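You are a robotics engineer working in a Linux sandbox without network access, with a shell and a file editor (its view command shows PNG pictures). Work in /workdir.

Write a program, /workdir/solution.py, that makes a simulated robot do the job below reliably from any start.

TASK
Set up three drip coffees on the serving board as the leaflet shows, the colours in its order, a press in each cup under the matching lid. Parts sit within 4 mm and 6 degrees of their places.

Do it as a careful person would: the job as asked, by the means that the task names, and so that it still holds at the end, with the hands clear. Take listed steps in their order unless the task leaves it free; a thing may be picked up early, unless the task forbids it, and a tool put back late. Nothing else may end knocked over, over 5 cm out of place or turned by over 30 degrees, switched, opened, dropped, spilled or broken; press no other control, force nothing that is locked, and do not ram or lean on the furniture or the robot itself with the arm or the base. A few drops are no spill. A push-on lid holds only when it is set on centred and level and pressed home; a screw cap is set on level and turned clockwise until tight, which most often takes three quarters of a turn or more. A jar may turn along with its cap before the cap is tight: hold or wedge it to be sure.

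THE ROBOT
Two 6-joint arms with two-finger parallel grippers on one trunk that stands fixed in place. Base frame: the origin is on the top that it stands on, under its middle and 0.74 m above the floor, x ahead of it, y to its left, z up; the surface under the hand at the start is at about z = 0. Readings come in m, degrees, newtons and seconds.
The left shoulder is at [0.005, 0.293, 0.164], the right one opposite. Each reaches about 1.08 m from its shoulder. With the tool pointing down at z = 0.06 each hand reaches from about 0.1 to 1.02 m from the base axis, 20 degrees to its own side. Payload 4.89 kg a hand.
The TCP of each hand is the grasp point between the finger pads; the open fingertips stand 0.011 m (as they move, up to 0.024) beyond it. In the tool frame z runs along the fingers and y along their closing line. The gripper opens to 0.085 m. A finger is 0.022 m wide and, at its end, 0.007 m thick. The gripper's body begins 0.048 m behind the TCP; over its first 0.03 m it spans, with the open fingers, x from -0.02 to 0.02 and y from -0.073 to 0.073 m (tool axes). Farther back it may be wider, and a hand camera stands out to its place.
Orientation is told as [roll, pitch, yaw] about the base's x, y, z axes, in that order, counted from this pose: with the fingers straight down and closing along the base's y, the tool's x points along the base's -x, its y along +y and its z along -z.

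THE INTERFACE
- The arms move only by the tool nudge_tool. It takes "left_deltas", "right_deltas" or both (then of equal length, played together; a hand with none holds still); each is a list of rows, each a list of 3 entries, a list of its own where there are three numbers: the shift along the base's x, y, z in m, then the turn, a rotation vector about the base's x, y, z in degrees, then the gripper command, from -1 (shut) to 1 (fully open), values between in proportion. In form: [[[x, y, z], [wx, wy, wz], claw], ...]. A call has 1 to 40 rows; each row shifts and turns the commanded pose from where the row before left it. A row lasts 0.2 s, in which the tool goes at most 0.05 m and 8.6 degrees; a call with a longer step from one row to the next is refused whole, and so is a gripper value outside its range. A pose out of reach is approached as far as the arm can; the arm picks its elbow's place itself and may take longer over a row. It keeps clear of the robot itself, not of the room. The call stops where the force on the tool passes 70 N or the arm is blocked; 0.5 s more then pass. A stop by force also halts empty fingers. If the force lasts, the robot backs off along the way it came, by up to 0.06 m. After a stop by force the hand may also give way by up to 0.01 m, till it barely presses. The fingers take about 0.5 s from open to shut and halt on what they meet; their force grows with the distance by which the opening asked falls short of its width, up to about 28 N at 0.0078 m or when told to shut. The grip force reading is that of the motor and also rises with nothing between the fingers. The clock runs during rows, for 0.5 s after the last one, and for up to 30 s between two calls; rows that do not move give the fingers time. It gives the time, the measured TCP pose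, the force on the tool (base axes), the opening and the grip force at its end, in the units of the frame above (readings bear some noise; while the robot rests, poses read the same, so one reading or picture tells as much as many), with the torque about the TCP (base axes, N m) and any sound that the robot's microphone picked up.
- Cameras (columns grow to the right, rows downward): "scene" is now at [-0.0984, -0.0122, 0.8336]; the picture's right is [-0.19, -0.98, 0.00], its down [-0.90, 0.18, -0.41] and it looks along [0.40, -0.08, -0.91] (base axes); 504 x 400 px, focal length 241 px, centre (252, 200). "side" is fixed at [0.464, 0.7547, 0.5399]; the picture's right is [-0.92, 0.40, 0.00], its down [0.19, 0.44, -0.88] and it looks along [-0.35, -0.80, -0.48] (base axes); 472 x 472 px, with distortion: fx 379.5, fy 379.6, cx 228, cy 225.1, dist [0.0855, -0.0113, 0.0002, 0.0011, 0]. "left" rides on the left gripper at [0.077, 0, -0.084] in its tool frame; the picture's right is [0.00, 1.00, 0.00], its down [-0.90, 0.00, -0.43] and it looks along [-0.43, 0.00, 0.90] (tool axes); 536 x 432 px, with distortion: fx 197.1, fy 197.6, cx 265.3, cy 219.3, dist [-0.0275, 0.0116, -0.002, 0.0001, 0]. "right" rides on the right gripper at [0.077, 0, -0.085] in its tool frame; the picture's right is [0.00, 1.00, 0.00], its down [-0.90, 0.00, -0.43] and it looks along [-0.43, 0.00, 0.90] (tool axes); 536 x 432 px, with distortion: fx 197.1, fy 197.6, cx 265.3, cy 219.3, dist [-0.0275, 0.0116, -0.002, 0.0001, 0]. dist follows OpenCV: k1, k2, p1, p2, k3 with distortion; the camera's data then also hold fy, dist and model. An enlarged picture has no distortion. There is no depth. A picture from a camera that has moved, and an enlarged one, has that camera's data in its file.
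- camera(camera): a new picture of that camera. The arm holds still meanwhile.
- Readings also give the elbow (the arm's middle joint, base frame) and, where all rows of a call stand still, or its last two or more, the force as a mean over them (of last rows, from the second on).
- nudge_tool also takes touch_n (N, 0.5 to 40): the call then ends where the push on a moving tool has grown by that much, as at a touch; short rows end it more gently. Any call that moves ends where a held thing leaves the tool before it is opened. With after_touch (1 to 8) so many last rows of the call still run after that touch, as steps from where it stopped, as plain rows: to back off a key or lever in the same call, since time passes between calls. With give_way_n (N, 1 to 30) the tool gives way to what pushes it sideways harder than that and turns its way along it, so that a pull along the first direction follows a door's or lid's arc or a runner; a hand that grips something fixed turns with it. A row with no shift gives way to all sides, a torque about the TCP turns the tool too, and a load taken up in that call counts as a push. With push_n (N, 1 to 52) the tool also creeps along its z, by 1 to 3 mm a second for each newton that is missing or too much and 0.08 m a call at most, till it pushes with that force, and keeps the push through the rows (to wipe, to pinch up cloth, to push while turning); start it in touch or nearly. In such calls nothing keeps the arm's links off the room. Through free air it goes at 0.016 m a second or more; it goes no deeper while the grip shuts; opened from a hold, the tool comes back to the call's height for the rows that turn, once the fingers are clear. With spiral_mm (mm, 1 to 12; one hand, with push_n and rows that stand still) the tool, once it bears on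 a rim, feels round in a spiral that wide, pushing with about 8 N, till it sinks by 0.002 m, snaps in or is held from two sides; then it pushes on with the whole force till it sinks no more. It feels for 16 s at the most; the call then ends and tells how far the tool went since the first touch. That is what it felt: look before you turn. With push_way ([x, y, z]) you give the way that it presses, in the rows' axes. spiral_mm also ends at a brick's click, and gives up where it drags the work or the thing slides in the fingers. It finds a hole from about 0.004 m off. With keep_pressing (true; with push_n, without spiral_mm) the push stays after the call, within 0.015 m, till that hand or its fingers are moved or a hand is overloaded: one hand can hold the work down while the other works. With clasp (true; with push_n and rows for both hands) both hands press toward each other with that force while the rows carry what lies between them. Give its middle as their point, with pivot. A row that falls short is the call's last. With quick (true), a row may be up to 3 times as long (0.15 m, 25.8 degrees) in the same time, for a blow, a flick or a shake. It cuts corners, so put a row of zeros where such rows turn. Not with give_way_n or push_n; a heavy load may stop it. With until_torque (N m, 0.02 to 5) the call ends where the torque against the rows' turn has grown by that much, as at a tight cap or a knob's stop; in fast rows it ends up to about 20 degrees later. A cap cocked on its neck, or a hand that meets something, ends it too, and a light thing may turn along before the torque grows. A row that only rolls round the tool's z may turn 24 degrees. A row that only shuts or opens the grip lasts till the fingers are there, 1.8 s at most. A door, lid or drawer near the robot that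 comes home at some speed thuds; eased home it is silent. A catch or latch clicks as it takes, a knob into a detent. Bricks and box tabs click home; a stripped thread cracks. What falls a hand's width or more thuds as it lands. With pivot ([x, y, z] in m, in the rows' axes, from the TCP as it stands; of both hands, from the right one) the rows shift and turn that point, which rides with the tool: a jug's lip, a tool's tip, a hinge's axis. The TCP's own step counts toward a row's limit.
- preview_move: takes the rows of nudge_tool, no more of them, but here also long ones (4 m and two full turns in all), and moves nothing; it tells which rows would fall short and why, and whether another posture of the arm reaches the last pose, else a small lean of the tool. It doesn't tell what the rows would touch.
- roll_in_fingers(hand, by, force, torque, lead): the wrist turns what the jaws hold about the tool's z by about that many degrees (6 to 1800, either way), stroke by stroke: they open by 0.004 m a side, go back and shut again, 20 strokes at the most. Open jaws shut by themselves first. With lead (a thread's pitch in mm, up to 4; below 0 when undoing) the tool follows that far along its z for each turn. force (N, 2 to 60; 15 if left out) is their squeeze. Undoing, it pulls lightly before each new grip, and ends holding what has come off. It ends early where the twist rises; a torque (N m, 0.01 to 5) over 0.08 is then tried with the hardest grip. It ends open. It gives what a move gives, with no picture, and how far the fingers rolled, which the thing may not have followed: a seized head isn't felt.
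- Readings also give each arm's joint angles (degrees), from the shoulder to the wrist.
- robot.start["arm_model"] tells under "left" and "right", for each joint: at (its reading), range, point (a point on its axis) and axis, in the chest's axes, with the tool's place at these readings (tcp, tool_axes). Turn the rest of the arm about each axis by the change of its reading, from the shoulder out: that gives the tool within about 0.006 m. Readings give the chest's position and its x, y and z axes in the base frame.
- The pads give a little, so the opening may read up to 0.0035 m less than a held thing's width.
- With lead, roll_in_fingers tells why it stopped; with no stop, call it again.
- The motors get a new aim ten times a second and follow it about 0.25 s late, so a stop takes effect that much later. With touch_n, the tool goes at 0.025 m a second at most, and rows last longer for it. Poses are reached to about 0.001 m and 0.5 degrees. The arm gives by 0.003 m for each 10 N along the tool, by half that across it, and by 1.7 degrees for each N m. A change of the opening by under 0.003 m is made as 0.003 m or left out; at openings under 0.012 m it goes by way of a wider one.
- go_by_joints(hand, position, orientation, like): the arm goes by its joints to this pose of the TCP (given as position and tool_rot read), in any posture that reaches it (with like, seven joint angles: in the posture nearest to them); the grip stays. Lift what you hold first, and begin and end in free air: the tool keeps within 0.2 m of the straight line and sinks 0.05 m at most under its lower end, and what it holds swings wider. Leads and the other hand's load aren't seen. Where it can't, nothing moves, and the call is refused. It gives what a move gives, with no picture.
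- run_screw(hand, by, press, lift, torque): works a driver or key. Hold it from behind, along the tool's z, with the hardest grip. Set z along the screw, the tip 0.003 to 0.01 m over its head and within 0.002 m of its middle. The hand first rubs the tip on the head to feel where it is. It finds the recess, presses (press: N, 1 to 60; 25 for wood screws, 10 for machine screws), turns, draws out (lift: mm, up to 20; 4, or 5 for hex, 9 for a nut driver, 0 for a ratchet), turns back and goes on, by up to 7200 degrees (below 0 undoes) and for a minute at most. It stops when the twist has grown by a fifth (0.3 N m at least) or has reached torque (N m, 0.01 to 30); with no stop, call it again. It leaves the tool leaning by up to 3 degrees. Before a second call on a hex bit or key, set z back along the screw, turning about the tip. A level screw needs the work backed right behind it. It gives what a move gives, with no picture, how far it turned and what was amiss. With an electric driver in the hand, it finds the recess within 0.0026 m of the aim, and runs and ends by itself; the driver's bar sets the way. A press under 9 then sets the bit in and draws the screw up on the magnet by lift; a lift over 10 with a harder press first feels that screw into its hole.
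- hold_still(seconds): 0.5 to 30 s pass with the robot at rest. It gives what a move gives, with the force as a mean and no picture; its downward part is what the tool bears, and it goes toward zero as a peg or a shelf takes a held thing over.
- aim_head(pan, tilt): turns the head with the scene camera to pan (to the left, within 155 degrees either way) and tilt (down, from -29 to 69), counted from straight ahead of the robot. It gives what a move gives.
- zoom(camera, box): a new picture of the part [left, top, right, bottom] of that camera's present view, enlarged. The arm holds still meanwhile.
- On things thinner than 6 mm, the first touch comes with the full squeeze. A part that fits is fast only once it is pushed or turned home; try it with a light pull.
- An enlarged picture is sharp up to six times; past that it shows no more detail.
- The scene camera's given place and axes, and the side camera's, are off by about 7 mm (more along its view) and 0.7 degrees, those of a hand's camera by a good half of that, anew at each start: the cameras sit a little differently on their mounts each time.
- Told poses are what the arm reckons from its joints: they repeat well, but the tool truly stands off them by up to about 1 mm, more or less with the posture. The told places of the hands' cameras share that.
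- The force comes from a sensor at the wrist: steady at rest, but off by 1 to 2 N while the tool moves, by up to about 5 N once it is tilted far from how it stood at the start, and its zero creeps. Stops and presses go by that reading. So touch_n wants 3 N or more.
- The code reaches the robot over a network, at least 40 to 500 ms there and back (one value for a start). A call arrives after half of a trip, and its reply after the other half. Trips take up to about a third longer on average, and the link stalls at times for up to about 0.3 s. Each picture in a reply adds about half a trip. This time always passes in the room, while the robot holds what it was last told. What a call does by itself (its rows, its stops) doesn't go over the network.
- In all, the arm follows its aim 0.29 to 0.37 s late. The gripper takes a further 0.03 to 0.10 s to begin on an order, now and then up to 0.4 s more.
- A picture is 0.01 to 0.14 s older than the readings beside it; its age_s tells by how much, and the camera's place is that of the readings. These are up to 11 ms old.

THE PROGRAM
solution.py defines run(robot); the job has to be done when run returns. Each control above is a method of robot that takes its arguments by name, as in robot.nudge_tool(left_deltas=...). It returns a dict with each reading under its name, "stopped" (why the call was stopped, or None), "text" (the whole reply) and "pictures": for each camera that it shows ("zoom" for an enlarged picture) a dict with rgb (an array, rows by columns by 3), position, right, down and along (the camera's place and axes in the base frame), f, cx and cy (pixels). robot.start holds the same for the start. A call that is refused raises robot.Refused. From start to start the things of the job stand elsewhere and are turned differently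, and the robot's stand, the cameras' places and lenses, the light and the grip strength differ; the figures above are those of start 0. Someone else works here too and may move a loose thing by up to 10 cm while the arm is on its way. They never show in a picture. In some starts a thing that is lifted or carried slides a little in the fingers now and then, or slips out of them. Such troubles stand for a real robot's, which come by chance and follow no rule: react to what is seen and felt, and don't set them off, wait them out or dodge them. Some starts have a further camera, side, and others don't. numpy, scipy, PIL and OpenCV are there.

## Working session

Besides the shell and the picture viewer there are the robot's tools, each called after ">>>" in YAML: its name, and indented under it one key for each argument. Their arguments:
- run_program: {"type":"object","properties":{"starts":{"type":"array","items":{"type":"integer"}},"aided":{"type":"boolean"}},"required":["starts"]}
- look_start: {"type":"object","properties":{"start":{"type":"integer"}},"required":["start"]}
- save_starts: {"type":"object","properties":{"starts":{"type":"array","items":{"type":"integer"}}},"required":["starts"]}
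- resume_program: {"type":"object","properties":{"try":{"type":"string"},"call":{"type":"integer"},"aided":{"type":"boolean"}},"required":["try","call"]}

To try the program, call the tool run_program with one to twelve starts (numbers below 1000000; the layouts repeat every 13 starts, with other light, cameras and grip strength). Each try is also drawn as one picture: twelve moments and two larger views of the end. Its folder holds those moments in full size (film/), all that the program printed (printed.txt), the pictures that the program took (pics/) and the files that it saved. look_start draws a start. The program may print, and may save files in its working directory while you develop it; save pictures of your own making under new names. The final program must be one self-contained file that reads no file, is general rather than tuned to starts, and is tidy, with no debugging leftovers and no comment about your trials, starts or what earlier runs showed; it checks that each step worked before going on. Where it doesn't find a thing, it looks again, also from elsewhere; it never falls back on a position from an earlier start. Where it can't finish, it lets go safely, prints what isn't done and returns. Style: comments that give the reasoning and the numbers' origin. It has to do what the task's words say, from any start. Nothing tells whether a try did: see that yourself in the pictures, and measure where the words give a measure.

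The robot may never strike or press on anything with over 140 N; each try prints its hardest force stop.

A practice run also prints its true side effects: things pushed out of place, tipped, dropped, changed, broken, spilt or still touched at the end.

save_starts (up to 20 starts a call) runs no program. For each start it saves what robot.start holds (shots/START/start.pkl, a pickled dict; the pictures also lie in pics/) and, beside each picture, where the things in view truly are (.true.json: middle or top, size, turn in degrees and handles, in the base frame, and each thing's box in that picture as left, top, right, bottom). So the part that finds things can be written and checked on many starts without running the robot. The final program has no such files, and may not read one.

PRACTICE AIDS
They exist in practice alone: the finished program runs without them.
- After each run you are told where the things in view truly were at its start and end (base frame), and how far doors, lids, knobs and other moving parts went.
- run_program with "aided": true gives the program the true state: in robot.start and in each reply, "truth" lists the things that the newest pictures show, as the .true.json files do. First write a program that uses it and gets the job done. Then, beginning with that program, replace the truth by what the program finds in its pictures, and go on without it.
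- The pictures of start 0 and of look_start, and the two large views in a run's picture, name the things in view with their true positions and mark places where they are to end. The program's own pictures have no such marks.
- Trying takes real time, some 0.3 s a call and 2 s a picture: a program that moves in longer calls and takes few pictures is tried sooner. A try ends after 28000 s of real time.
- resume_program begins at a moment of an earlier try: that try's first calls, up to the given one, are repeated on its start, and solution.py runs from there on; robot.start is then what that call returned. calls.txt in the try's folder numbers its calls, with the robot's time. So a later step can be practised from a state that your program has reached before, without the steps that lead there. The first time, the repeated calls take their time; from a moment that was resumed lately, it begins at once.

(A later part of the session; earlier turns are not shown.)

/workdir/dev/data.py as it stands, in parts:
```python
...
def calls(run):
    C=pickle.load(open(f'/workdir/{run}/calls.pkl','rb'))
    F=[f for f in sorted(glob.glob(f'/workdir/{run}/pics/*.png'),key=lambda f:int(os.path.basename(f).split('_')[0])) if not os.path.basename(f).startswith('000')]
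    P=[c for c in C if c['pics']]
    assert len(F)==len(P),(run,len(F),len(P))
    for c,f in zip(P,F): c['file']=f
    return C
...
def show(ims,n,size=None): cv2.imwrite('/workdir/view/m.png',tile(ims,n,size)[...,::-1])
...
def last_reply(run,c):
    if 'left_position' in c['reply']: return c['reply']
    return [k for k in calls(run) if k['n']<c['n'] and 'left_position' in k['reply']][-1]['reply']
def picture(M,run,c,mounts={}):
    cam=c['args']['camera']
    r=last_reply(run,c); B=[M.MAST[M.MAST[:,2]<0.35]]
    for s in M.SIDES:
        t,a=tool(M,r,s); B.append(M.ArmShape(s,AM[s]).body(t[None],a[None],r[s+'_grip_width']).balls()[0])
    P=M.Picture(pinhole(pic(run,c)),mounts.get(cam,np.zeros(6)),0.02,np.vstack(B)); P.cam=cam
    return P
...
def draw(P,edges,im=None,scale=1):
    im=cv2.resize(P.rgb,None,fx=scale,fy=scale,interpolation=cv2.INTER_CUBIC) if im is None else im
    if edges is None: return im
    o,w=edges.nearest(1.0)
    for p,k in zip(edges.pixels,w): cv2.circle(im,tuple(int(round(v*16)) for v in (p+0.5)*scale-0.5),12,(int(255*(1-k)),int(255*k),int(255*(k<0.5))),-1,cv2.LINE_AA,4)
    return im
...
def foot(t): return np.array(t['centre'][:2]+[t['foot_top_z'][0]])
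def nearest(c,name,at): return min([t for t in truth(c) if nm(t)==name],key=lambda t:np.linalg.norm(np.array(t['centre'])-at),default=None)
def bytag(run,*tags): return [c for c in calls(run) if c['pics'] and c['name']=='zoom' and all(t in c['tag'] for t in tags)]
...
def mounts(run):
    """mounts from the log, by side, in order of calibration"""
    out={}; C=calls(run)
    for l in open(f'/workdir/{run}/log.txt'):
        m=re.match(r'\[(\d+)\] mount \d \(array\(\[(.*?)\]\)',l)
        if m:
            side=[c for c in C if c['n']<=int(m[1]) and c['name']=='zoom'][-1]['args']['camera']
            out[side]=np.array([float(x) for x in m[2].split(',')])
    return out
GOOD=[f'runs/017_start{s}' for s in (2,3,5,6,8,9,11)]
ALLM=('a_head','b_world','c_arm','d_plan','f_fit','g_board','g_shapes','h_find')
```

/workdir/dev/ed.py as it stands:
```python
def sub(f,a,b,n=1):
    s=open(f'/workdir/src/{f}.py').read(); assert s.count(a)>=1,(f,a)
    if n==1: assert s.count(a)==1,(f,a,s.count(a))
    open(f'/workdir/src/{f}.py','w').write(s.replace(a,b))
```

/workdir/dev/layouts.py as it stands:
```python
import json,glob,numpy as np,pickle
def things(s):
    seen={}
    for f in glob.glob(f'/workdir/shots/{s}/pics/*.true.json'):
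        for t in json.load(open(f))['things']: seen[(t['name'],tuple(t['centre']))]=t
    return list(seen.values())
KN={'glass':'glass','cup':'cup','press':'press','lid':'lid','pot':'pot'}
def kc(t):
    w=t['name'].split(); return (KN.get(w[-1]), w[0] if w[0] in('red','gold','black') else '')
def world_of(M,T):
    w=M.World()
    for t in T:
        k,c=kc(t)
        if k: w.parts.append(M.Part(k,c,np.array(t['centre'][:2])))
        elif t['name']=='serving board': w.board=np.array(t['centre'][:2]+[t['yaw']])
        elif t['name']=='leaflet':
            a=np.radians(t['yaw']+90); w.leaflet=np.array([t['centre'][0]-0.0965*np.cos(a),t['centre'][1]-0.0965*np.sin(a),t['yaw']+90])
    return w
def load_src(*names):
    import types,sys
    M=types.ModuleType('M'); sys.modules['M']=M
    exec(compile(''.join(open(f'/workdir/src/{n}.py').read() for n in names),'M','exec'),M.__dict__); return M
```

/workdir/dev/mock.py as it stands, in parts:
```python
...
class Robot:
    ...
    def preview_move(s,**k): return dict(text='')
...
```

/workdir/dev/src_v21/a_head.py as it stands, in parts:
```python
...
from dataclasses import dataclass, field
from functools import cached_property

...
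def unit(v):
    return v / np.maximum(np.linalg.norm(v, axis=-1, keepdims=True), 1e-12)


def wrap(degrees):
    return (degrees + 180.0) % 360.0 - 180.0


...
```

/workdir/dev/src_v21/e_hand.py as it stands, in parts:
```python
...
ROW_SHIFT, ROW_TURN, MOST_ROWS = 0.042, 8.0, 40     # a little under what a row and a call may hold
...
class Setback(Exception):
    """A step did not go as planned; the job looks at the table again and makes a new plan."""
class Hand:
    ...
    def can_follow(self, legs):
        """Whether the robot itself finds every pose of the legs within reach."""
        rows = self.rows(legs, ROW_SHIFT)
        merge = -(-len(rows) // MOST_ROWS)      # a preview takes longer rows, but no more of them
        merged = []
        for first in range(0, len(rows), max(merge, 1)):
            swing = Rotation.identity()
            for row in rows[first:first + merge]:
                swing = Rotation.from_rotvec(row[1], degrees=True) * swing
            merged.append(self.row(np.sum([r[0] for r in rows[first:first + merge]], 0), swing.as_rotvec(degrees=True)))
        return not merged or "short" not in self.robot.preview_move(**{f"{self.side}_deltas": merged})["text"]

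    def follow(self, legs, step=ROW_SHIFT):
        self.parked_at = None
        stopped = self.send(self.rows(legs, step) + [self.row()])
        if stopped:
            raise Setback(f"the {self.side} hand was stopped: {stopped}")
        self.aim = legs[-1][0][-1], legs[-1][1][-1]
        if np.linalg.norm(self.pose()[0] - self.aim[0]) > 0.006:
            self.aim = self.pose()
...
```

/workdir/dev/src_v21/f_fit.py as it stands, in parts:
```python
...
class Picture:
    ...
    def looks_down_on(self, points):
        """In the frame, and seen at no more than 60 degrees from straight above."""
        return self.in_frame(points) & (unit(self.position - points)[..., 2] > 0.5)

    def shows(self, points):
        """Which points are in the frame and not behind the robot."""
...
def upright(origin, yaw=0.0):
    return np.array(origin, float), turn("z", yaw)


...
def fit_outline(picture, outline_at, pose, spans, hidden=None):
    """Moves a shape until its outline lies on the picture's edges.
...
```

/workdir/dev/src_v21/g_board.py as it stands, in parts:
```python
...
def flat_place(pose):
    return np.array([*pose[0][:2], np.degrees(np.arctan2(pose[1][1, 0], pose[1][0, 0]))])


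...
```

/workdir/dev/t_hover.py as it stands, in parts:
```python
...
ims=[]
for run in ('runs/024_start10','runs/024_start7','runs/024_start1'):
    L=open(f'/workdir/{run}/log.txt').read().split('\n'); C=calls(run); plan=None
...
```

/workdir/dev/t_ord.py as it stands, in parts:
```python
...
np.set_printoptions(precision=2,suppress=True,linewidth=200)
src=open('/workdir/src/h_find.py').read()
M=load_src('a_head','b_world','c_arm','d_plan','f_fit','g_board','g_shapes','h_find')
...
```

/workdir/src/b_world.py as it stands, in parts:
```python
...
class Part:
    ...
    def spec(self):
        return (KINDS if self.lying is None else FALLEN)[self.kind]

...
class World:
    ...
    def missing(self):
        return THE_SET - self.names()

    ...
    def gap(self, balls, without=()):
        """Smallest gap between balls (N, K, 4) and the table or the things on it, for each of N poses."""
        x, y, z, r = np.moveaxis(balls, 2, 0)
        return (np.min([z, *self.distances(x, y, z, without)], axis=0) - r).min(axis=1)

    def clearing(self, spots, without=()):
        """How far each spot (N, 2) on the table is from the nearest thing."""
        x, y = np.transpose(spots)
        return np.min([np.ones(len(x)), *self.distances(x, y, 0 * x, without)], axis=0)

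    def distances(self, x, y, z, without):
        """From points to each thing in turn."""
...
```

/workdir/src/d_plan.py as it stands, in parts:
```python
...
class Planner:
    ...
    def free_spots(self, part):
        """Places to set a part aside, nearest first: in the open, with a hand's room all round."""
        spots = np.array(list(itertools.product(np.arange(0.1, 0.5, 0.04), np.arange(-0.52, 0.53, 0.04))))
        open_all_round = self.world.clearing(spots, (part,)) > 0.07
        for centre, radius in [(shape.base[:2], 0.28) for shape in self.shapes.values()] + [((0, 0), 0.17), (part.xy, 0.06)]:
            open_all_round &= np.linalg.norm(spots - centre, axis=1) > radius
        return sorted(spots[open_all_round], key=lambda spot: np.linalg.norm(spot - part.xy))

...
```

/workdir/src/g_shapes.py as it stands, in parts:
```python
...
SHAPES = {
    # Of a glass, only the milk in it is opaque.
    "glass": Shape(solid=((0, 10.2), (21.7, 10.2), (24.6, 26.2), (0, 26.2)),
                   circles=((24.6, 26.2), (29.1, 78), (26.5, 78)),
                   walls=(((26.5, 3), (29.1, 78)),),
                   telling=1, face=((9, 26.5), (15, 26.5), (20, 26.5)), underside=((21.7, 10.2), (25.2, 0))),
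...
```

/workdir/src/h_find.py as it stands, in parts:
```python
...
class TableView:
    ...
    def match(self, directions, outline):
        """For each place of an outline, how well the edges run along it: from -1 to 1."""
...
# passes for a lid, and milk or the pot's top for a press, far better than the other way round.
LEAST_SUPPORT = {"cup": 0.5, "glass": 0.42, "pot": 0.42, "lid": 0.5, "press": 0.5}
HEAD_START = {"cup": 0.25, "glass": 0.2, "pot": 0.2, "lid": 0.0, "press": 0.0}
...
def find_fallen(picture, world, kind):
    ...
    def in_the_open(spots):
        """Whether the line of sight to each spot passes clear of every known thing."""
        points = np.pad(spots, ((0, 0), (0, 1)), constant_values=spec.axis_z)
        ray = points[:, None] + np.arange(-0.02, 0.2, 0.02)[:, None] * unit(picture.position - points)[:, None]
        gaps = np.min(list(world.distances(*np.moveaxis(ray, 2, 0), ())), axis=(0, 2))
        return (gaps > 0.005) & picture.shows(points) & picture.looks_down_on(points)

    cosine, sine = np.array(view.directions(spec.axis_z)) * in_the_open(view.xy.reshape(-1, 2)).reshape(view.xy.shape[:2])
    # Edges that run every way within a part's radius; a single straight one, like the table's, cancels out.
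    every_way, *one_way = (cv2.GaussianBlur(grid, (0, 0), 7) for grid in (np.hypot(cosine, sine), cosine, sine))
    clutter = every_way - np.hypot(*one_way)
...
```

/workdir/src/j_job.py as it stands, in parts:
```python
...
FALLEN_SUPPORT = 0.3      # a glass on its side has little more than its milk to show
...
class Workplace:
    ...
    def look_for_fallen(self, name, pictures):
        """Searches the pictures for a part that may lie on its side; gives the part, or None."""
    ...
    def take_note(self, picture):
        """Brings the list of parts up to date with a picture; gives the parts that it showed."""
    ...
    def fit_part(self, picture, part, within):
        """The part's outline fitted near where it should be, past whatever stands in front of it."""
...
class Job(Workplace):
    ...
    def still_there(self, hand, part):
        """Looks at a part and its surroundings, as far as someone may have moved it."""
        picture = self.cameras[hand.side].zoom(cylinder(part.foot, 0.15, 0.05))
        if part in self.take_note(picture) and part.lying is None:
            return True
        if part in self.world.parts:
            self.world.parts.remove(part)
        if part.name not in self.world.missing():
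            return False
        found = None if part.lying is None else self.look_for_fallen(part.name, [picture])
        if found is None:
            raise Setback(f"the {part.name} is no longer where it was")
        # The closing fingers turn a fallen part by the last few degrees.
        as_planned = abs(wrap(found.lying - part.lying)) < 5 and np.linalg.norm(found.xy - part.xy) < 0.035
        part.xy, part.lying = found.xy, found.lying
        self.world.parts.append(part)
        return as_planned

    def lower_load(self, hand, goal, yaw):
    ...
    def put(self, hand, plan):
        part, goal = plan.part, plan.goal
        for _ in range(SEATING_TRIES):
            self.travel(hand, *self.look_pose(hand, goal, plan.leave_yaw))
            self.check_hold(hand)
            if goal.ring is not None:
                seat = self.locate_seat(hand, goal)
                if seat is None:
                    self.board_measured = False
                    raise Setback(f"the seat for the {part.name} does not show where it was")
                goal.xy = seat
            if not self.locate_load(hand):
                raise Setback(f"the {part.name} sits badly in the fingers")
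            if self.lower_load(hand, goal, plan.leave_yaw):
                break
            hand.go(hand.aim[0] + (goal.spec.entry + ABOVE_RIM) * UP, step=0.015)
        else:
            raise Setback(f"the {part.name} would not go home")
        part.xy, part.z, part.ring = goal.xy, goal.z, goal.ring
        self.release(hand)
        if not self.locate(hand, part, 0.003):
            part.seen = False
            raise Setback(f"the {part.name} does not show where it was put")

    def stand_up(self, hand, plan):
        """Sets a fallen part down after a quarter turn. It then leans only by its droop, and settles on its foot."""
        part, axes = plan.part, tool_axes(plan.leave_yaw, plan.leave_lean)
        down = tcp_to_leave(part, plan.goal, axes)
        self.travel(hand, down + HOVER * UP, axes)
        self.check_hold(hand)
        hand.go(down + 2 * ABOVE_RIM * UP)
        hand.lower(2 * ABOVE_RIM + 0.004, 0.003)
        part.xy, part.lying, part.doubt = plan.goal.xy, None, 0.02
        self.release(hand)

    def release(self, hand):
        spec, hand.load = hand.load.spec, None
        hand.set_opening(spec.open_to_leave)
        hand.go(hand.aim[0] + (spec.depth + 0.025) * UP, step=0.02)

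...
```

```bash
cd /workdir && cat > dev/t_loc.py <<'E'
import sys,time; sys.path.insert(0,'/workdir/dev')
from data import *
from layouts import things,world_of
from multiprocessing import Pool
cv2.setNumThreads(1); np.set_printoptions(precision=3,suppress=True,linewidth=200)
M=load_src(*ALLM)
def work(r):
    out=[]; mo=mounts(r); L=open(f'/workdir/{r}/log.txt').read()
    for c in bytag(r,'take','locate'):
        m=re.search(rf'\[{c["n"]}\]   fit (.*?) sup (\S+)',L)
        P=picture(M,r,c,mo); tcp=np.array(last_reply(r,c)[P.cam+'_position'])
        t=nearest(c,m[1],tcp); kind=kc(t)[0]
        f=M.fit_outline(P,M.SHAPES[kind].outline,M.upright(foot(t)),(0.006,0.006,0,0,0,0))
        out.append((kind,f.support,float(m[2]),r,c['n'],np.linalg.norm(f.xy-foot(t)[:2]),draw(P,f.edges) if f.support<0.45 else None))
    return out
with Pool(2) as p: R=sum(p.map(work,sys.argv[1:] or GOOD,1),[])
for k in sorted({r[0] for r in R}):
    v=[r[1:3] for r in R if r[0]==k]; print(k,len(v),np.percentile(v,[0,2,10,50,90],axis=0).T, 'err',np.percentile([r[5]*1000 for r in R if r[0]==k],[50,90,100]))
low=sorted([r for r in R if r[1]<0.45],key=lambda r:r[1])
for r in low: print(r[:6])
if low: show([r[6] for r in low[:8]],4,400)
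E
export OMP_NUM_THREADS=1 OPENBLAS_NUM_THREADS=1; time python dev/t_loc.py runs/017_start{2,3,5,6,8,9,11} runs/019_start{1,10,12,4,7} runs/020_start{14,15,16,17,21,22}
```

```text
cup 57 [[0.316 0.38  0.462 0.773 0.875]
 [0.63  0.671 0.708 0.79  0.88 ]] err [1.259 4.764 6.913]
glass 58 [[0.268 0.309 0.45  0.612 0.695]
 [0.02  0.096 0.55  0.62  0.719]] err [1.13  2.707 6.795]
lid 54 [[0.414 0.428 0.594 0.796 0.839]
 [0.69  0.701 0.74  0.81  0.85 ]] err [1.612 2.74  4.938]
pot 26 [[0.507 0.562 0.682 0.758 0.824]
 [0.07  0.265 0.495 0.705 0.81 ]] err [1.702 2.463 5.518]
press 69 [[0.468 0.538 0.59  0.757 0.84 ]
 [0.65  0.66  0.7   0.78  0.852]] err [1.321 3.387 7.363]
('glass', np.float64(0.26765763752672855), 0.53, 'runs/019_start1', 46, np.float64(0.0035348265722626453))
('glass', np.float64(0.3086687222106925), 0.55, 'runs/019_start7', 55, np.float64(0.004420816040727808))
('glass', np.float64(0.312445010116131), 0.66, 'runs/019_start7', 75, np.float64(0.0035863564402035864))
('glass', np.float64(0.3146523336005296), 0.59, 'runs/019_start1', 66, np.float64(0.006724696671556501))
('cup', np.float64(0.3155698077636808), 0.68, 'runs/019_start1', 168, np.float64(0.006912588532517346))
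('glass', np.float64(0.3368932651438487), 0.61, 'runs/019_start7', 93, np.float64(0.0041319210180279925))
('cup', np.float64(0.37473940764491404), 0.88, 'runs/020_start16', 171, np.float64(0.005229802875606931))
('lid', np.float64(0.41371929662960993), 0.74, 'runs/020_start16', 320, np.float64(0.0034525359696550026))
('cup', np.float64(0.41447088380085), 0.68, 'runs/019_start1', 105, np.float64(0.005573167857366678))
('cup', np.float64(0.4218157283746966), 0.83, 'runs/020_start16', 150, np.float64(0.0061577287312164835))
('glass', np.float64(0.4231365039324076), 0.88, 'runs/019_start1', 87, np.float64(0.00679516385374811))
('lid', np.float64(0.42531931083202057), 0.8, 'runs/019_start1', 269, np.float64(0.00455217241086997))
('cup', np.float64(0.4329733430783457), 0.73, 'runs/019_start7', 133, np.float64(0.0027829082704701412))
('cup', np.float64(0.44083568160156583), 0.74, 'runs/019_start1', 148, np.float64(0.005961166341920763))
real	0m3.938s
user	0m6.892s
sys	0m0.321s
```

```bash
cd /workdir && python - <<'E'
import sys; sys.path.insert(0,'dev')
from data import *
for r in ('019_start1','019_start7','020_start16','020_start15'): print(r,mounts('runs/'+r))
E
grep -h mount runs/019_start1/log.txt runs/020_start16/log.txt
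```

```text
019_start1 {'left': array([-0.0064,  0.0082,  0.005 ,  0.0127,  0.002 ,  0.0717]), 'right': array([ 0.0024,  0.0032, -0.0112,  0.0107,  0.0045,  0.003 ])}
019_start7 {'left': array([-0.0051,  0.0113, -0.0052,  0.0186,  0.0141,  0.0314]), 'right': array([ 0.0028,  0.0105, -0.0025,  0.0211, -0.0025, -0.0242])}
020_start16 {'left': array([ 0.0002, -0.0008,  0.0174,  0.001 , -0.0058,  0.0059]), 'right': array([ 0.0033,  0.0073,  0.0079,  0.0145, -0.0307, -0.0093])}
020_start15 {'left': array([ 0.0015, -0.0011, -0.0033, -0.0019,  0.005 ,  0.003 ]), 'right': array([-0.0016, -0.001 ,  0.0109, -0.0051, -0.0071,  0.0008])}
[28] mount 3 (array([ 0.0001,  0.0053,  0.0038, -0.001 , -0.0056,  0.0098]), array([ 0.1507,  0.0778, 93.4716]), np.float64(0.8198457553049158))
[28] mount 3 (array([-0.0064,  0.0082,  0.005 ,  0.0127,  0.002 ,  0.0717]), array([  0.1513,   0.0997, 270.4344]), np.float64(0.38880600080969413))
[39] mount 3 (array([ 0.0024,  0.0032, -0.0114,  0.0103,  0.005 ,  0.0017]), array([ 0.1484,  0.0767, 93.848 ]), np.float64(0.8813214534680754))
[39] mount 3 (array([ 0.0024,  0.0032, -0.0112,  0.0107,  0.0045,  0.003 ]), array([  0.1469,   0.0987, 273.7655]), np.float64(0.6252535455807245))
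[37] mount 3 (array([ 0.0002, -0.0007,  0.0174,  0.0013, -0.0052,  0.0044]), array([ 0.2508, -0.1706, 86.4297]), np.float64(0.5954653424589036))
[37] mount 3 (array([ 0.0002, -0.0008,  0.0174,  0.001 , -0.0058,  0.0059]), array([  0.2521,  -0.1486, 266.3391]), np.float64(0.8967964334363866))
[58] mount 3 (array([-0.0044,  0.0042,  0.0067,  0.0003,  0.0003,  0.0016]), array([  0.2523,  -0.1468, 266.5526]), np.float64(0.8647633566274239))
[58] mount 3 (array([ 0.0033,  0.0073,  0.0079,  0.0145, -0.0307, -0.0093]), array([  0.2508,  -0.1687, 446.3412]), np.float64(0.3865944342564101))
```

```bash
cd /workdir && python - <<'E'
import sys; sys.path.insert(0,'dev')
from data import *
from ed import sub
sub('dev/data.py','''        m=re.match(r'\\[(\\d+)\\] mount \\d \\(array\\(\\[(.*?)\\]\\)',l)
        if m:''','''        m=re.match(r'\\[(\\d+)\\] mount \\d \\(array\\(\\[(.*?)\\]\\).*float64\\((.*?)\\)',l)
        if m and float(m[3])>best.get(m[1],0):
            best[m[1]]=float(m[3])''') if False else None
s=open('dev/data.py').read()
s=s.replace("out={}; C=calls(run)","out={}; best={}; C=calls(run)").replace(r'''\]\)',l)
        if m:''',r'''\]\).*float64\((.*?)\)',l)
        if m and float(m[3])>best.get(m[1],0):
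            best[m[1]]=float(m[3])''')
open('dev/data.py','w').write(s)
C=calls('runs/024_start1')
for c in C:
    if 139<=c['n']<=144:
        k=[a for a in c['args'] if 'deltas' in a]
        print(c['n'],c['name'],c['tag'][:3],len(c['args'][k[0]]) if k else '',c['reply']['text'][:420].replace('\n',' | '))
        if c['n']in(141,142): print(np.round([r[0]+r[1] for r in c['args'][k[0]]][:6],3))
E
export OMP_NUM_THREADS=1 OPENBLAS_NUM_THREADS=1; python dev/t_loc.py runs/017_start{2,3,5,6,8,9,11} runs/019_start{1,10,12,4,7} runs/020_start{14,15,16,17,21,22}
```

```text
139 nudge_tool ('follow', 'go', 'release') 6 time_s: 264.8 | left_position: [0.3811, 0.0336, 0.1204] | left_tool_rot: [-0.4, 58.1, -80.3] | left_contact_force: [-2.9, 0.0, -1.4] | left_wrist_torque: [0.09, -0.22, -0.35] | left_grip_width: 0.0719 | left_finger_force: 0.1 | left_joint angles: [47.5, 38.2, 0.0, 77.4, 62.0, 117.0, -18.7] | left_elbow: [0.232, 0.2222, 0.498] | right_position: [0.0256, -0.7459, 0.3594] | right_tool_rot: [-0.2, 0.1, -120.0] | right_contact_force: [0.5, 0.2
140 preview_move ('try_travel', 'try_park', 'park_both') 25 every row is in reach
141 nudge_tool ('follow', 'try_travel', 'try_park') 40 time_s: 275.4 | left_position: [0.2367, 0.6202, 0.3602] | left_tool_rot: [0.0, 15.1, 67.7] | left_contact_force: [-0.5, -0.9, 0.7] | left_wrist_torque: [0.16, -0.06, 0.01] | left_grip_width: 0.0719 | left_finger_force: 0.0 | left_joint angles: [-76.3, -25.6, 0.0, 104.9, 64.4, 92.3, -8.3] | left_elbow: [0.0229, 0.2401, 0.5472] | right_position: [0.0256, -0.7458, 0.3593] | right_tool_rot: [-0.2, 0.1, -120.0] | right_contact_force: [0.7, 0.1
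[[0.    0.    0.013 0.    0.    0.   ]
 [0.    0.    0.03  0.    0.    0.   ]
 [0.    0.    0.038 0.    0.    0.   ]
 [0.    0.    0.038 0.    0.    0.   ]
 [0.    0.    0.038 0.    0.    0.   ]
 [0.    0.    0.038 0.    0.    0.   ]]
142 nudge_tool ('follow', 'try_travel', 'try_park') 10 time_s: 278.2 | left_position: [0.0263, 0.7463, 0.3598] | left_tool_rot: [0.1, -0.2, 120.1] | left_contact_force: [0.2, -0.4, 0.5] | left_wrist_torque: [0.05, 0.03, 0.0] | left_grip_width: 0.0719 | left_finger_force: 0.1 | left_joint angles: [-119.9, -26.4, 0.0, 108.1, 81.9, 90.1, 0.2] | left_elbow: [0.16, 0.2601, 0.5452] | right_position: [0.0257, -0.7459, 0.3594] | right_tool_rot: [-0.2, 0.1, -119.9] | right_contact_force: [0.7, 0.2, 0.
[[-0.019  0.026  0.     2.016 -0.694  7.344]
 [-0.023  0.024  0.     2.095 -0.4    7.344]
 [-0.026  0.022  0.     2.127 -0.157  7.344]
 [-0.03   0.019  0.     2.128  0.14   7.344]
 [-0.033  0.016  0.     2.096  0.392  7.344]
 [-0.036  0.011  0.     2.024  0.671  7.344]]
143 aim_head ('survey', '_prepare', '_run')  time_s: 279.7 | left_position: [0.0265, 0.7462, 0.3598] | left_tool_rot: [0.1, -0.2, 120.1] | left_contact_force: [-0.2, 0.3, 0.4] | left_wrist_torque: [-0.04, -0.02, 0.0] | left_grip_width: 0.0719 | left_finger_force: 0.1 | left_joint angles: [-119.9, -26.4, 0.0, 108.1, 81.9, 90.1, 0.2] | left_elbow: [0.16, 0.2601, 0.5452] | right_position: [0.0257, -0.7459, 0.3593] | right_tool_rot: [-0.2, 0.1, -119.9] | right_contact_force: [0.8, 0.2, 
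144 camera ('survey', '_prepare', '_run')  taken
cup 57 [[0.636 0.671 0.705 0.783 0.881]
 [0.63  0.671 0.708 0.79  0.88 ]] err [1.131 2.198 3.261]
glass 58 [[0.486 0.539 0.559 0.616 0.747]
 [0.02  0.096 0.55  0.62  0.719]] err [1.03  1.799 2.352]
lid 54 [[0.685 0.696 0.738 0.808 0.845]
 [0.69  0.701 0.74  0.81  0.85 ]] err [1.379 2.316 2.74 ]
pot 26 [[0.689 0.689 0.708 0.758 0.824]
 [0.07  0.265 0.495 0.705 0.81 ]] err [1.632 2.314 2.561]
press 69 [[0.654 0.663 0.698 0.775 0.853]
 [0.65  0.66  0.7   0.78  0.852]] err [1.221 2.02  2.314]
```

```bash
cd /workdir && python - <<'E'
import sys; sys.path.insert(0,'dev')
from data import *
C=calls('runs/024_start1')
for c in C:
    if 303<=c['n']<=308:
        k=[a for a in c['args'] if 'deltas' in a]; r=c['reply']
        print(c['n'],c['name'],c['tag'][:3],len(c['args'][k[0]]) if k else '',r.get('left_position'),r.get('left_tool_rot'),r.get('left_joint angles'),r.get('right_position'),[l for l in r['text'].split('\n') if ':' not in l[:22] or l.startswith('stop')])
        if c['n']in(305,306): print(np.round([r[0]+r[1] for r in c['args'][k[0]]][:12],3))
E
```

```text
303 nudge_tool ('set_opening', '_topple', '_prepare') 1 [0.4602, -0.4, 0.0515] [0.2, -42.0, -40.1] [58.9, 57.5, 0.0, 67.6, 165.5, 102.6, 14.2] [-0.1331, -0.6861, 0.3608] ["left joints allow a turn about the tool's z of: [190.0, -160.0]"]
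304 nudge_tool ('follow', 'go', '_topple') 7 [0.4601, -0.3999, 0.2021] [0.2, -42.0, -40.1] [58.9, 47.2, 0.0, 63.1, 150.7, 102.6, 14.2] [-0.1331, -0.6861, 0.3608] ["left joints allow a turn about the tool's z of: [190.0, -160.0]"]
305 preview_move ('try_travel', 'try_park', 'park_both') 24 None None None None ['every row is in reach']
[[ 0.000e+00  0.000e+00  3.500e-02  0.000e+00  0.000e+00  0.000e+00]
 [ 0.000e+00  0.000e+00  5.500e-02  0.000e+00 -0.000e+00  0.000e+00]
 [ 1.000e-02  1.100e-02  1.100e-02  1.320e-01  1.690e-01  8.180e-01]
 [ 4.800e-02  5.500e-02  0.000e+00  6.670e-01  8.850e-01  4.221e+00]
 [ 4.800e-02  6.600e-02  0.000e+00  6.870e-01  1.082e+00  4.881e+00]
 [ 4.200e-02  7.100e-02  0.000e+00  6.140e-01  1.173e+00  5.042e+00]
 [ 3.400e-02  7.500e-02  0.000e+00  5.280e-01  1.266e+00  5.223e+00]
 [ 2.500e-02  7.800e-02  0.000e+00  4.140e-01  1.371e+00  5.452e+00]
 [ 1.700e-02  8.000e-02  0.000e+00  3.010e-01  1.458e+00  5.668e+00]
 [ 8.000e-03  8.200e-02  0.000e+00  1.530e-01  1.553e+00  5.943e+00]
 [-1.000e-03  8.200e-02  0.000e+00 -7.000e-03  1.637e+00  6.231e+00]
 [-1.100e-02  8.100e-02  0.000e+00 -2.090e-01  1.717e+00  6.587e+00]]
306 nudge_tool ('follow', 'try_travel', 'try_park') 40 [0.4603, -0.4, 0.288] [0.2, -42.0, -40.1] [58.9, 43.7, 0.0, 56.3, 140.4, 102.6, 14.2] [-0.1331, -0.6861, 0.3608] ['left hand out of reach, approached as far as the arm can: row 5 (row 5: the arm would meet the other arm; short by 0.011 m and 0.0 degrees)', "left joints allow a turn about the tool's z of: [180.0, -160.0]"]
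[[ 0.     0.     0.011  0.     0.     0.   ]
 [ 0.     0.     0.024  0.     0.     0.   ]
 [ 0.     0.     0.031  0.    -0.     0.   ]
 [ 0.     0.     0.024  0.     0.     0.   ]
 [ 0.     0.     0.011  0.    -0.     0.   ]
 [ 0.01   0.011  0.     0.132  0.169  0.818]
 [ 0.022  0.024  0.     0.298  0.381  1.842]
 [ 0.027  0.031  0.     0.369  0.504  2.38 ]
 [ 0.025  0.032  0.     0.355  0.526  2.415]
 [ 0.023  0.034  0.     0.332  0.556  2.466]
 [ 0.022  0.035  0.     0.321  0.57   2.492]
 [ 0.02   0.036  0.     0.294  0.602  2.55 ]]
307 preview_move ('try_travel', 'try_park', 'park_both') 22 None None None None ['every row is in reach']
308 nudge_tool ('follow', 'try_travel', 'try_park') 40 [0.4603, -0.4, 0.288] [0.2, -42.0, -40.1] [58.9, 43.7, 0.0, 56.3, 140.4, 102.6, 14.2] [-0.1331, -0.6861, 0.3608] ['left hand out of reach, approached as far as the arm can: row 1 (row 1: the arm would meet the other arm; short by 0.02 m and 0.0 degrees)', "left joints allow a turn about the tool's z of: [180.0, -160.0]"]
```

```bash
cd /workdir && python - <<'E'
import sys; sys.path.insert(0,'dev')
from ed import sub
sub('src/a_head.py','from functools import cached_property','from functools import cached_property, reduce')
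sub('src/b_world.py','''        return (np.min([z, *self.distances(x, y, z, without)], axis=0) - r).min(axis=1)''',
'''        return (reduce(np.minimum, self.distances(x, y, z, without), z) - r).min(axis=1)''')
sub('src/b_world.py','''    def clearing(self, spots, without=()):
        """How far each spot (N, 2) on the table is from the nearest thing."""
        x, y = np.transpose(spots)
        return np.min([np.ones(len(x)), *self.distances(x, y, 0 * x, without)], axis=0)
''','''    def clearing(self, spots, height=0.0, without=()):
        """How far each spot (N, 2), on the table or at a height, is from the nearest thing."""
        x, y = np.transpose(spots)
        return reduce(np.minimum, self.distances(x, y, height + 0 * x, without), np.ones(len(x)))
''')
sub('src/d_plan.py','self.world.clearing(spots, (part,))','self.world.clearing(spots, without=(part,))')
sub('src/h_find.py','''        points = np.pad(spots, ((0, 0), (0, 1)), constant_values=spec.axis_z)
        ray = points[:, None] + np.arange(-0.02, 0.2, 0.02)[:, None] * unit(picture.position - points)[:, None]
        gaps = np.min(list(world.distances(*np.moveaxis(ray, 2, 0), ())), axis=(0, 2))
        return (gaps > 0.005) & picture.shows(points) & picture.looks_down_on(points)
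''','''        points = np.pad(spots, ((0, 0), (0, 1)), constant_values=spec.axis_z)
        clear = picture.looks_down_on(points)
        for step in np.arange(-0.02, 0.2, 0.02):
            on_ray = points[clear] + step * unit(picture.position - points[clear])
            clear[clear] = world.clearing(on_ray[:, :2], on_ray[:, 2]) > 0.005
        clear[clear] = picture.shows(points[clear])
        return clear
''')
sub('src/h_find.py','"glass": 0.42, "pot": 0.42,','"glass": 0.42, "pot": 0.52,')
sub('src/e_hand.py','''        """Whether the robot itself finds every pose of the legs within reach."""
        rows = self.rows(legs, ROW_SHIFT)
        merge = -(-len(rows) // MOST_ROWS)      # a preview takes longer rows, but no more of them
        merged = []
        for first in range(0, len(rows), max(merge, 1)):
            swing = Rotation.identity()
            for row in rows[first:first + merge]:
                swing = Rotation.from_rotvec(row[1], degrees=True) * swing
            merged.append(self.row(np.sum([r[0] for r in rows[first:first + merge]], 0), swing.as_rotvec(degrees=True)))
        return not merged or "short" not in self.robot.preview_move(**{f"{self.side}_deltas": merged})["text"]
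''','''        """Whether the robot itself finds every pose of the legs within reach.

        A preview takes longer rows than a move, but no more of them. So a long way is checked stretch
        by stretch, each after ten long rows that lead up to it.
        """
        rows, stretch = self.rows(legs, ROW_SHIFT), MOST_ROWS - 10
        for first in range(0, len(rows), stretch):
            lead_in = [self.merged(rows[k:k + first // 10]) for k in range(0, first, first // 10)] if first else []
            preview = self.robot.preview_move(**{f"{self.side}_deltas": lead_in + rows[first:first + stretch]})
            if "short" in preview["text"]:
                return False
        return True

    def merged(self, rows):
        """One row that ends where these do."""
        swing = reduce(lambda before, row: Rotation.from_rotvec(row[1], degrees=True) * before, rows, Rotation.identity())
        return self.row(np.sum([row[0] for row in rows], axis=0), swing.as_rotvec(degrees=True))
''')
sub('src/j_job.py','''        part.xy, part.lying, part.doubt = plan.goal.xy, None, 0.02
        self.release(hand)
''','''        self.release(hand)
        part.xy, part.lying, part.doubt = plan.goal.xy, None, 0.02
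''')
sub('src/j_job.py','''        if part in self.take_note(picture) and part.lying is None:
            return True
        if part in self.world.parts:
            self.world.parts.remove(part)
        if part.name not in self.world.missing():
            return False
        found = None if part.lying is None else self.look_for_fallen(part.name, [picture])
        if found is None:
            raise Setback(f"the {part.name} is no longer where it was")
        # The closing fingers turn a fallen part by the last few degrees.
        as_planned = abs(wrap(found.lying - part.lying)) < 5 and np.linalg.norm(found.xy - part.xy) < 0.035
        part.xy, part.lying = found.xy, found.lying
        self.world.parts.append(part)
        return as_planned
''','''        if part.lying is None:
            if part in self.take_note(picture):
                return True
        elif (fit := self.fit_part(picture, part, 0.03)).support > FALLEN_SUPPORT[part.kind]:
            planned, part.xy, part.lying = part.lying, fit.xy, flat_place(fit.pose)[2]
            return abs(wrap(part.lying - planned)) < 7      # the closing fingers turn it by that much
        if part in self.world.parts:
            self.world.parts.remove(part)
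        if part.name in self.world.missing():
            raise Setback(f"the {part.name} is no longer where it was")
        return False
''')
E
grep -n "clearing" src/*.py dev/*.py; export OMP_NUM_THREADS=1 OPENBLAS_NUM_THREADS=1; time python dev/t_fall.py 023_start7,023_start3,023_start10 glass,cup,press,pot
```

```text
src/b_world.py:120:    def clearing(self, spots, without=()):
src/d_plan.py:181:        open_all_round = self.world.clearing(spots, (part,)) > 0.07
src/h_find.py:89:        return seen.clearing([xy])[0] > 0.005 and seen.covers(face, picture.position).mean() < 0.4
dev/mock.py:38:            if w.clearing([xy])[0]>p.spec.blocks[0][0]+0.03 and min(np.linalg.norm(xy-b) for b in ((0.06,0.42),(0.06,-0.42)))>0.125 and np.linalg.norm(xy)>0.11 and 0<xy[0]<0.53: break
dev/mock.py:53:            if j.world.clearing([mid],[p])[0]>0.04 and min(np.linalg.norm(mid-b) for b in ((0.06,0.42),(0.06,-0.42)))>0.115 and np.linalg.norm(mid)>0.09 and -0.03<mid[0] and abs(mid[1])<0.68: break
dev/mock.py:54:        p.xy,p.lying=xy,az; clear=j.world.clearing([mid],[p])[0]
023_start7 glass time 62 TRUE r0.50/2/72 r0.49/2/72 s0.59/19/71 s0.56/19/71 l0.45/2/71 r0.53/2/72 r0.47/2/72 r0.51/3/72 r0.51/2/72 r0.50/2/72 | missed 4 | FALSE [0.44, 0.39, 0.39]
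023_start7 cup time 72 TRUE r0.52/2/57 r0.51/2/57 s0.61/22/56 r0.69/3/57 r0.68/2/57 r0.61/2/57 l0.27/30/-114 r0.64/2/56 r0.66/3/57 | missed 0 | FALSE [0.38, 0.34, 0.33]
023_start7 press time 48 TRUE l0.52/1/-92 l0.57/1/-92 s0.59/22/-87 s0.55/24/-92 l0.47/3/-96 l0.53/1/-92 l0.47/4/-96 l0.49/6/-88 l0.51/7/-88 r0.47/12/93 r0.42/6/87 | missed 0 | FALSE [0.51, 0.47, 0.46]
023_start7 pot time 55 TRUE l0.67/1/85 l0.63/1/86 l0.57/1/88 s0.69/24/87 s0.72/24/87 l0.72/1/88 l0.71/1/88 l0.76/1/88 l0.76/1/88 | missed 1 | FALSE [0.42, 0.4, 0.39]
023_start3 glass time 67 TRUE l0.50/0/-130 l0.38/1/-130 s0.55/13/-130 l0.44/2/-130 l0.19/21/-36 l0.47/1/-129 l0.55/1/-130 l0.54/1/-130 r0.26/21/50 r0.23/20/49 | missed 0 | FALSE [0.37, 0.34, 0.33]
023_start3 cup time 69 TRUE l0.27/3/-113 l0.24/12/-118 s0.68/13/-122 s0.69/11/-121 s0.64/13/-122 l0.54/1/-123 l0.43/1/-122 l0.53/1/-123 l0.56/2/-121 l0.56/2/-121 l0.28/20/171 l0.26/10/148 r0.30/28/-176 r0.30/21/-16 r0.66/4/-124 r0.42/4/-122 | missed 0 | FALSE [0.45, 0.4, 0.39]
023_start3 press time 42 TRUE r0.74/2/60 r0.53/2/61 r0.51/3/61 r0.52/2/62 r0.68/1/60 r0.66/2/60 | missed 0 | FALSE [0.42, 0.37, 0.35]
023_start3 pot time 50 TRUE r0.44/4/-106 r0.47/0/-105 s0.64/8/-103 r0.61/1/-105 r0.63/1/-105 r0.57/1/-104 l0.50/6/-102 l0.65/7/-101 r0.62/0/-103 r0.62/0/-103 r0.26/21/79 r0.22/29/169 | missed 0 | FALSE [0.37, 0.34, 0.32]
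023_start10 glass time 65 TRUE l0.43/3/-40 l0.58/3/-40 s0.42/15/-39 s0.41/14/-39 l0.43/2/-40 l0.44/2/-40 l0.54/2/-40 l0.54/2/-40 r0.50/5/-38 r0.32/11/-33 | missed 1 | FALSE [0.39, 0.38, 0.37]
023_start10 cup time 68 TRUE l0.59/2/4 l0.58/0/4 l0.69/2/4 l0.67/2/4 l0.43/2/3 l0.50/1/3 | missed 0 | FALSE [0.36, 0.35, 0.32]
023_start10 press time 45 TRUE l0.59/1/174 l0.49/2/174 s0.62/13/173 s0.64/12/176 l0.57/3/175 l0.52/5/174 l0.56/1/176 l0.53/4/172 l0.59/1/174 l0.56/1/173 l0.63/2/175 l0.56/1/173 r0.35/30/57 r0.62/5/177 r0.62/7/175 | missed 1 | FALSE [0.43, 0.43, 0.4]
023_start10 pot time 54 TRUE r0.42/3/-122 r0.62/1/-124 s0.65/13/-126 s0.62/12/-126 r0.73/2/-124 r0.71/2/-124 r0.72/4/-125 r0.72/4/-125 | missed 0 | FALSE [0.39, 0.36, 0.36]Traceback (most recent call last):
  File "<stdin>", line 3, in <module>
  File "/workdir/dev/ed.py", line 2, in sub
    s=open(f'/workdir/src/{f}.py').read(); assert s.count(a)>=1,(f,a)
      ~~~~^^^^^^^^^^^^^^^^^^^^^^^^
FileNotFoundError: [Errno 2] No such file or directory: '/workdir/src/src/a_head.py.py'

real	5m54.575s
user	10m58.621s
sys	0m36.551s
```

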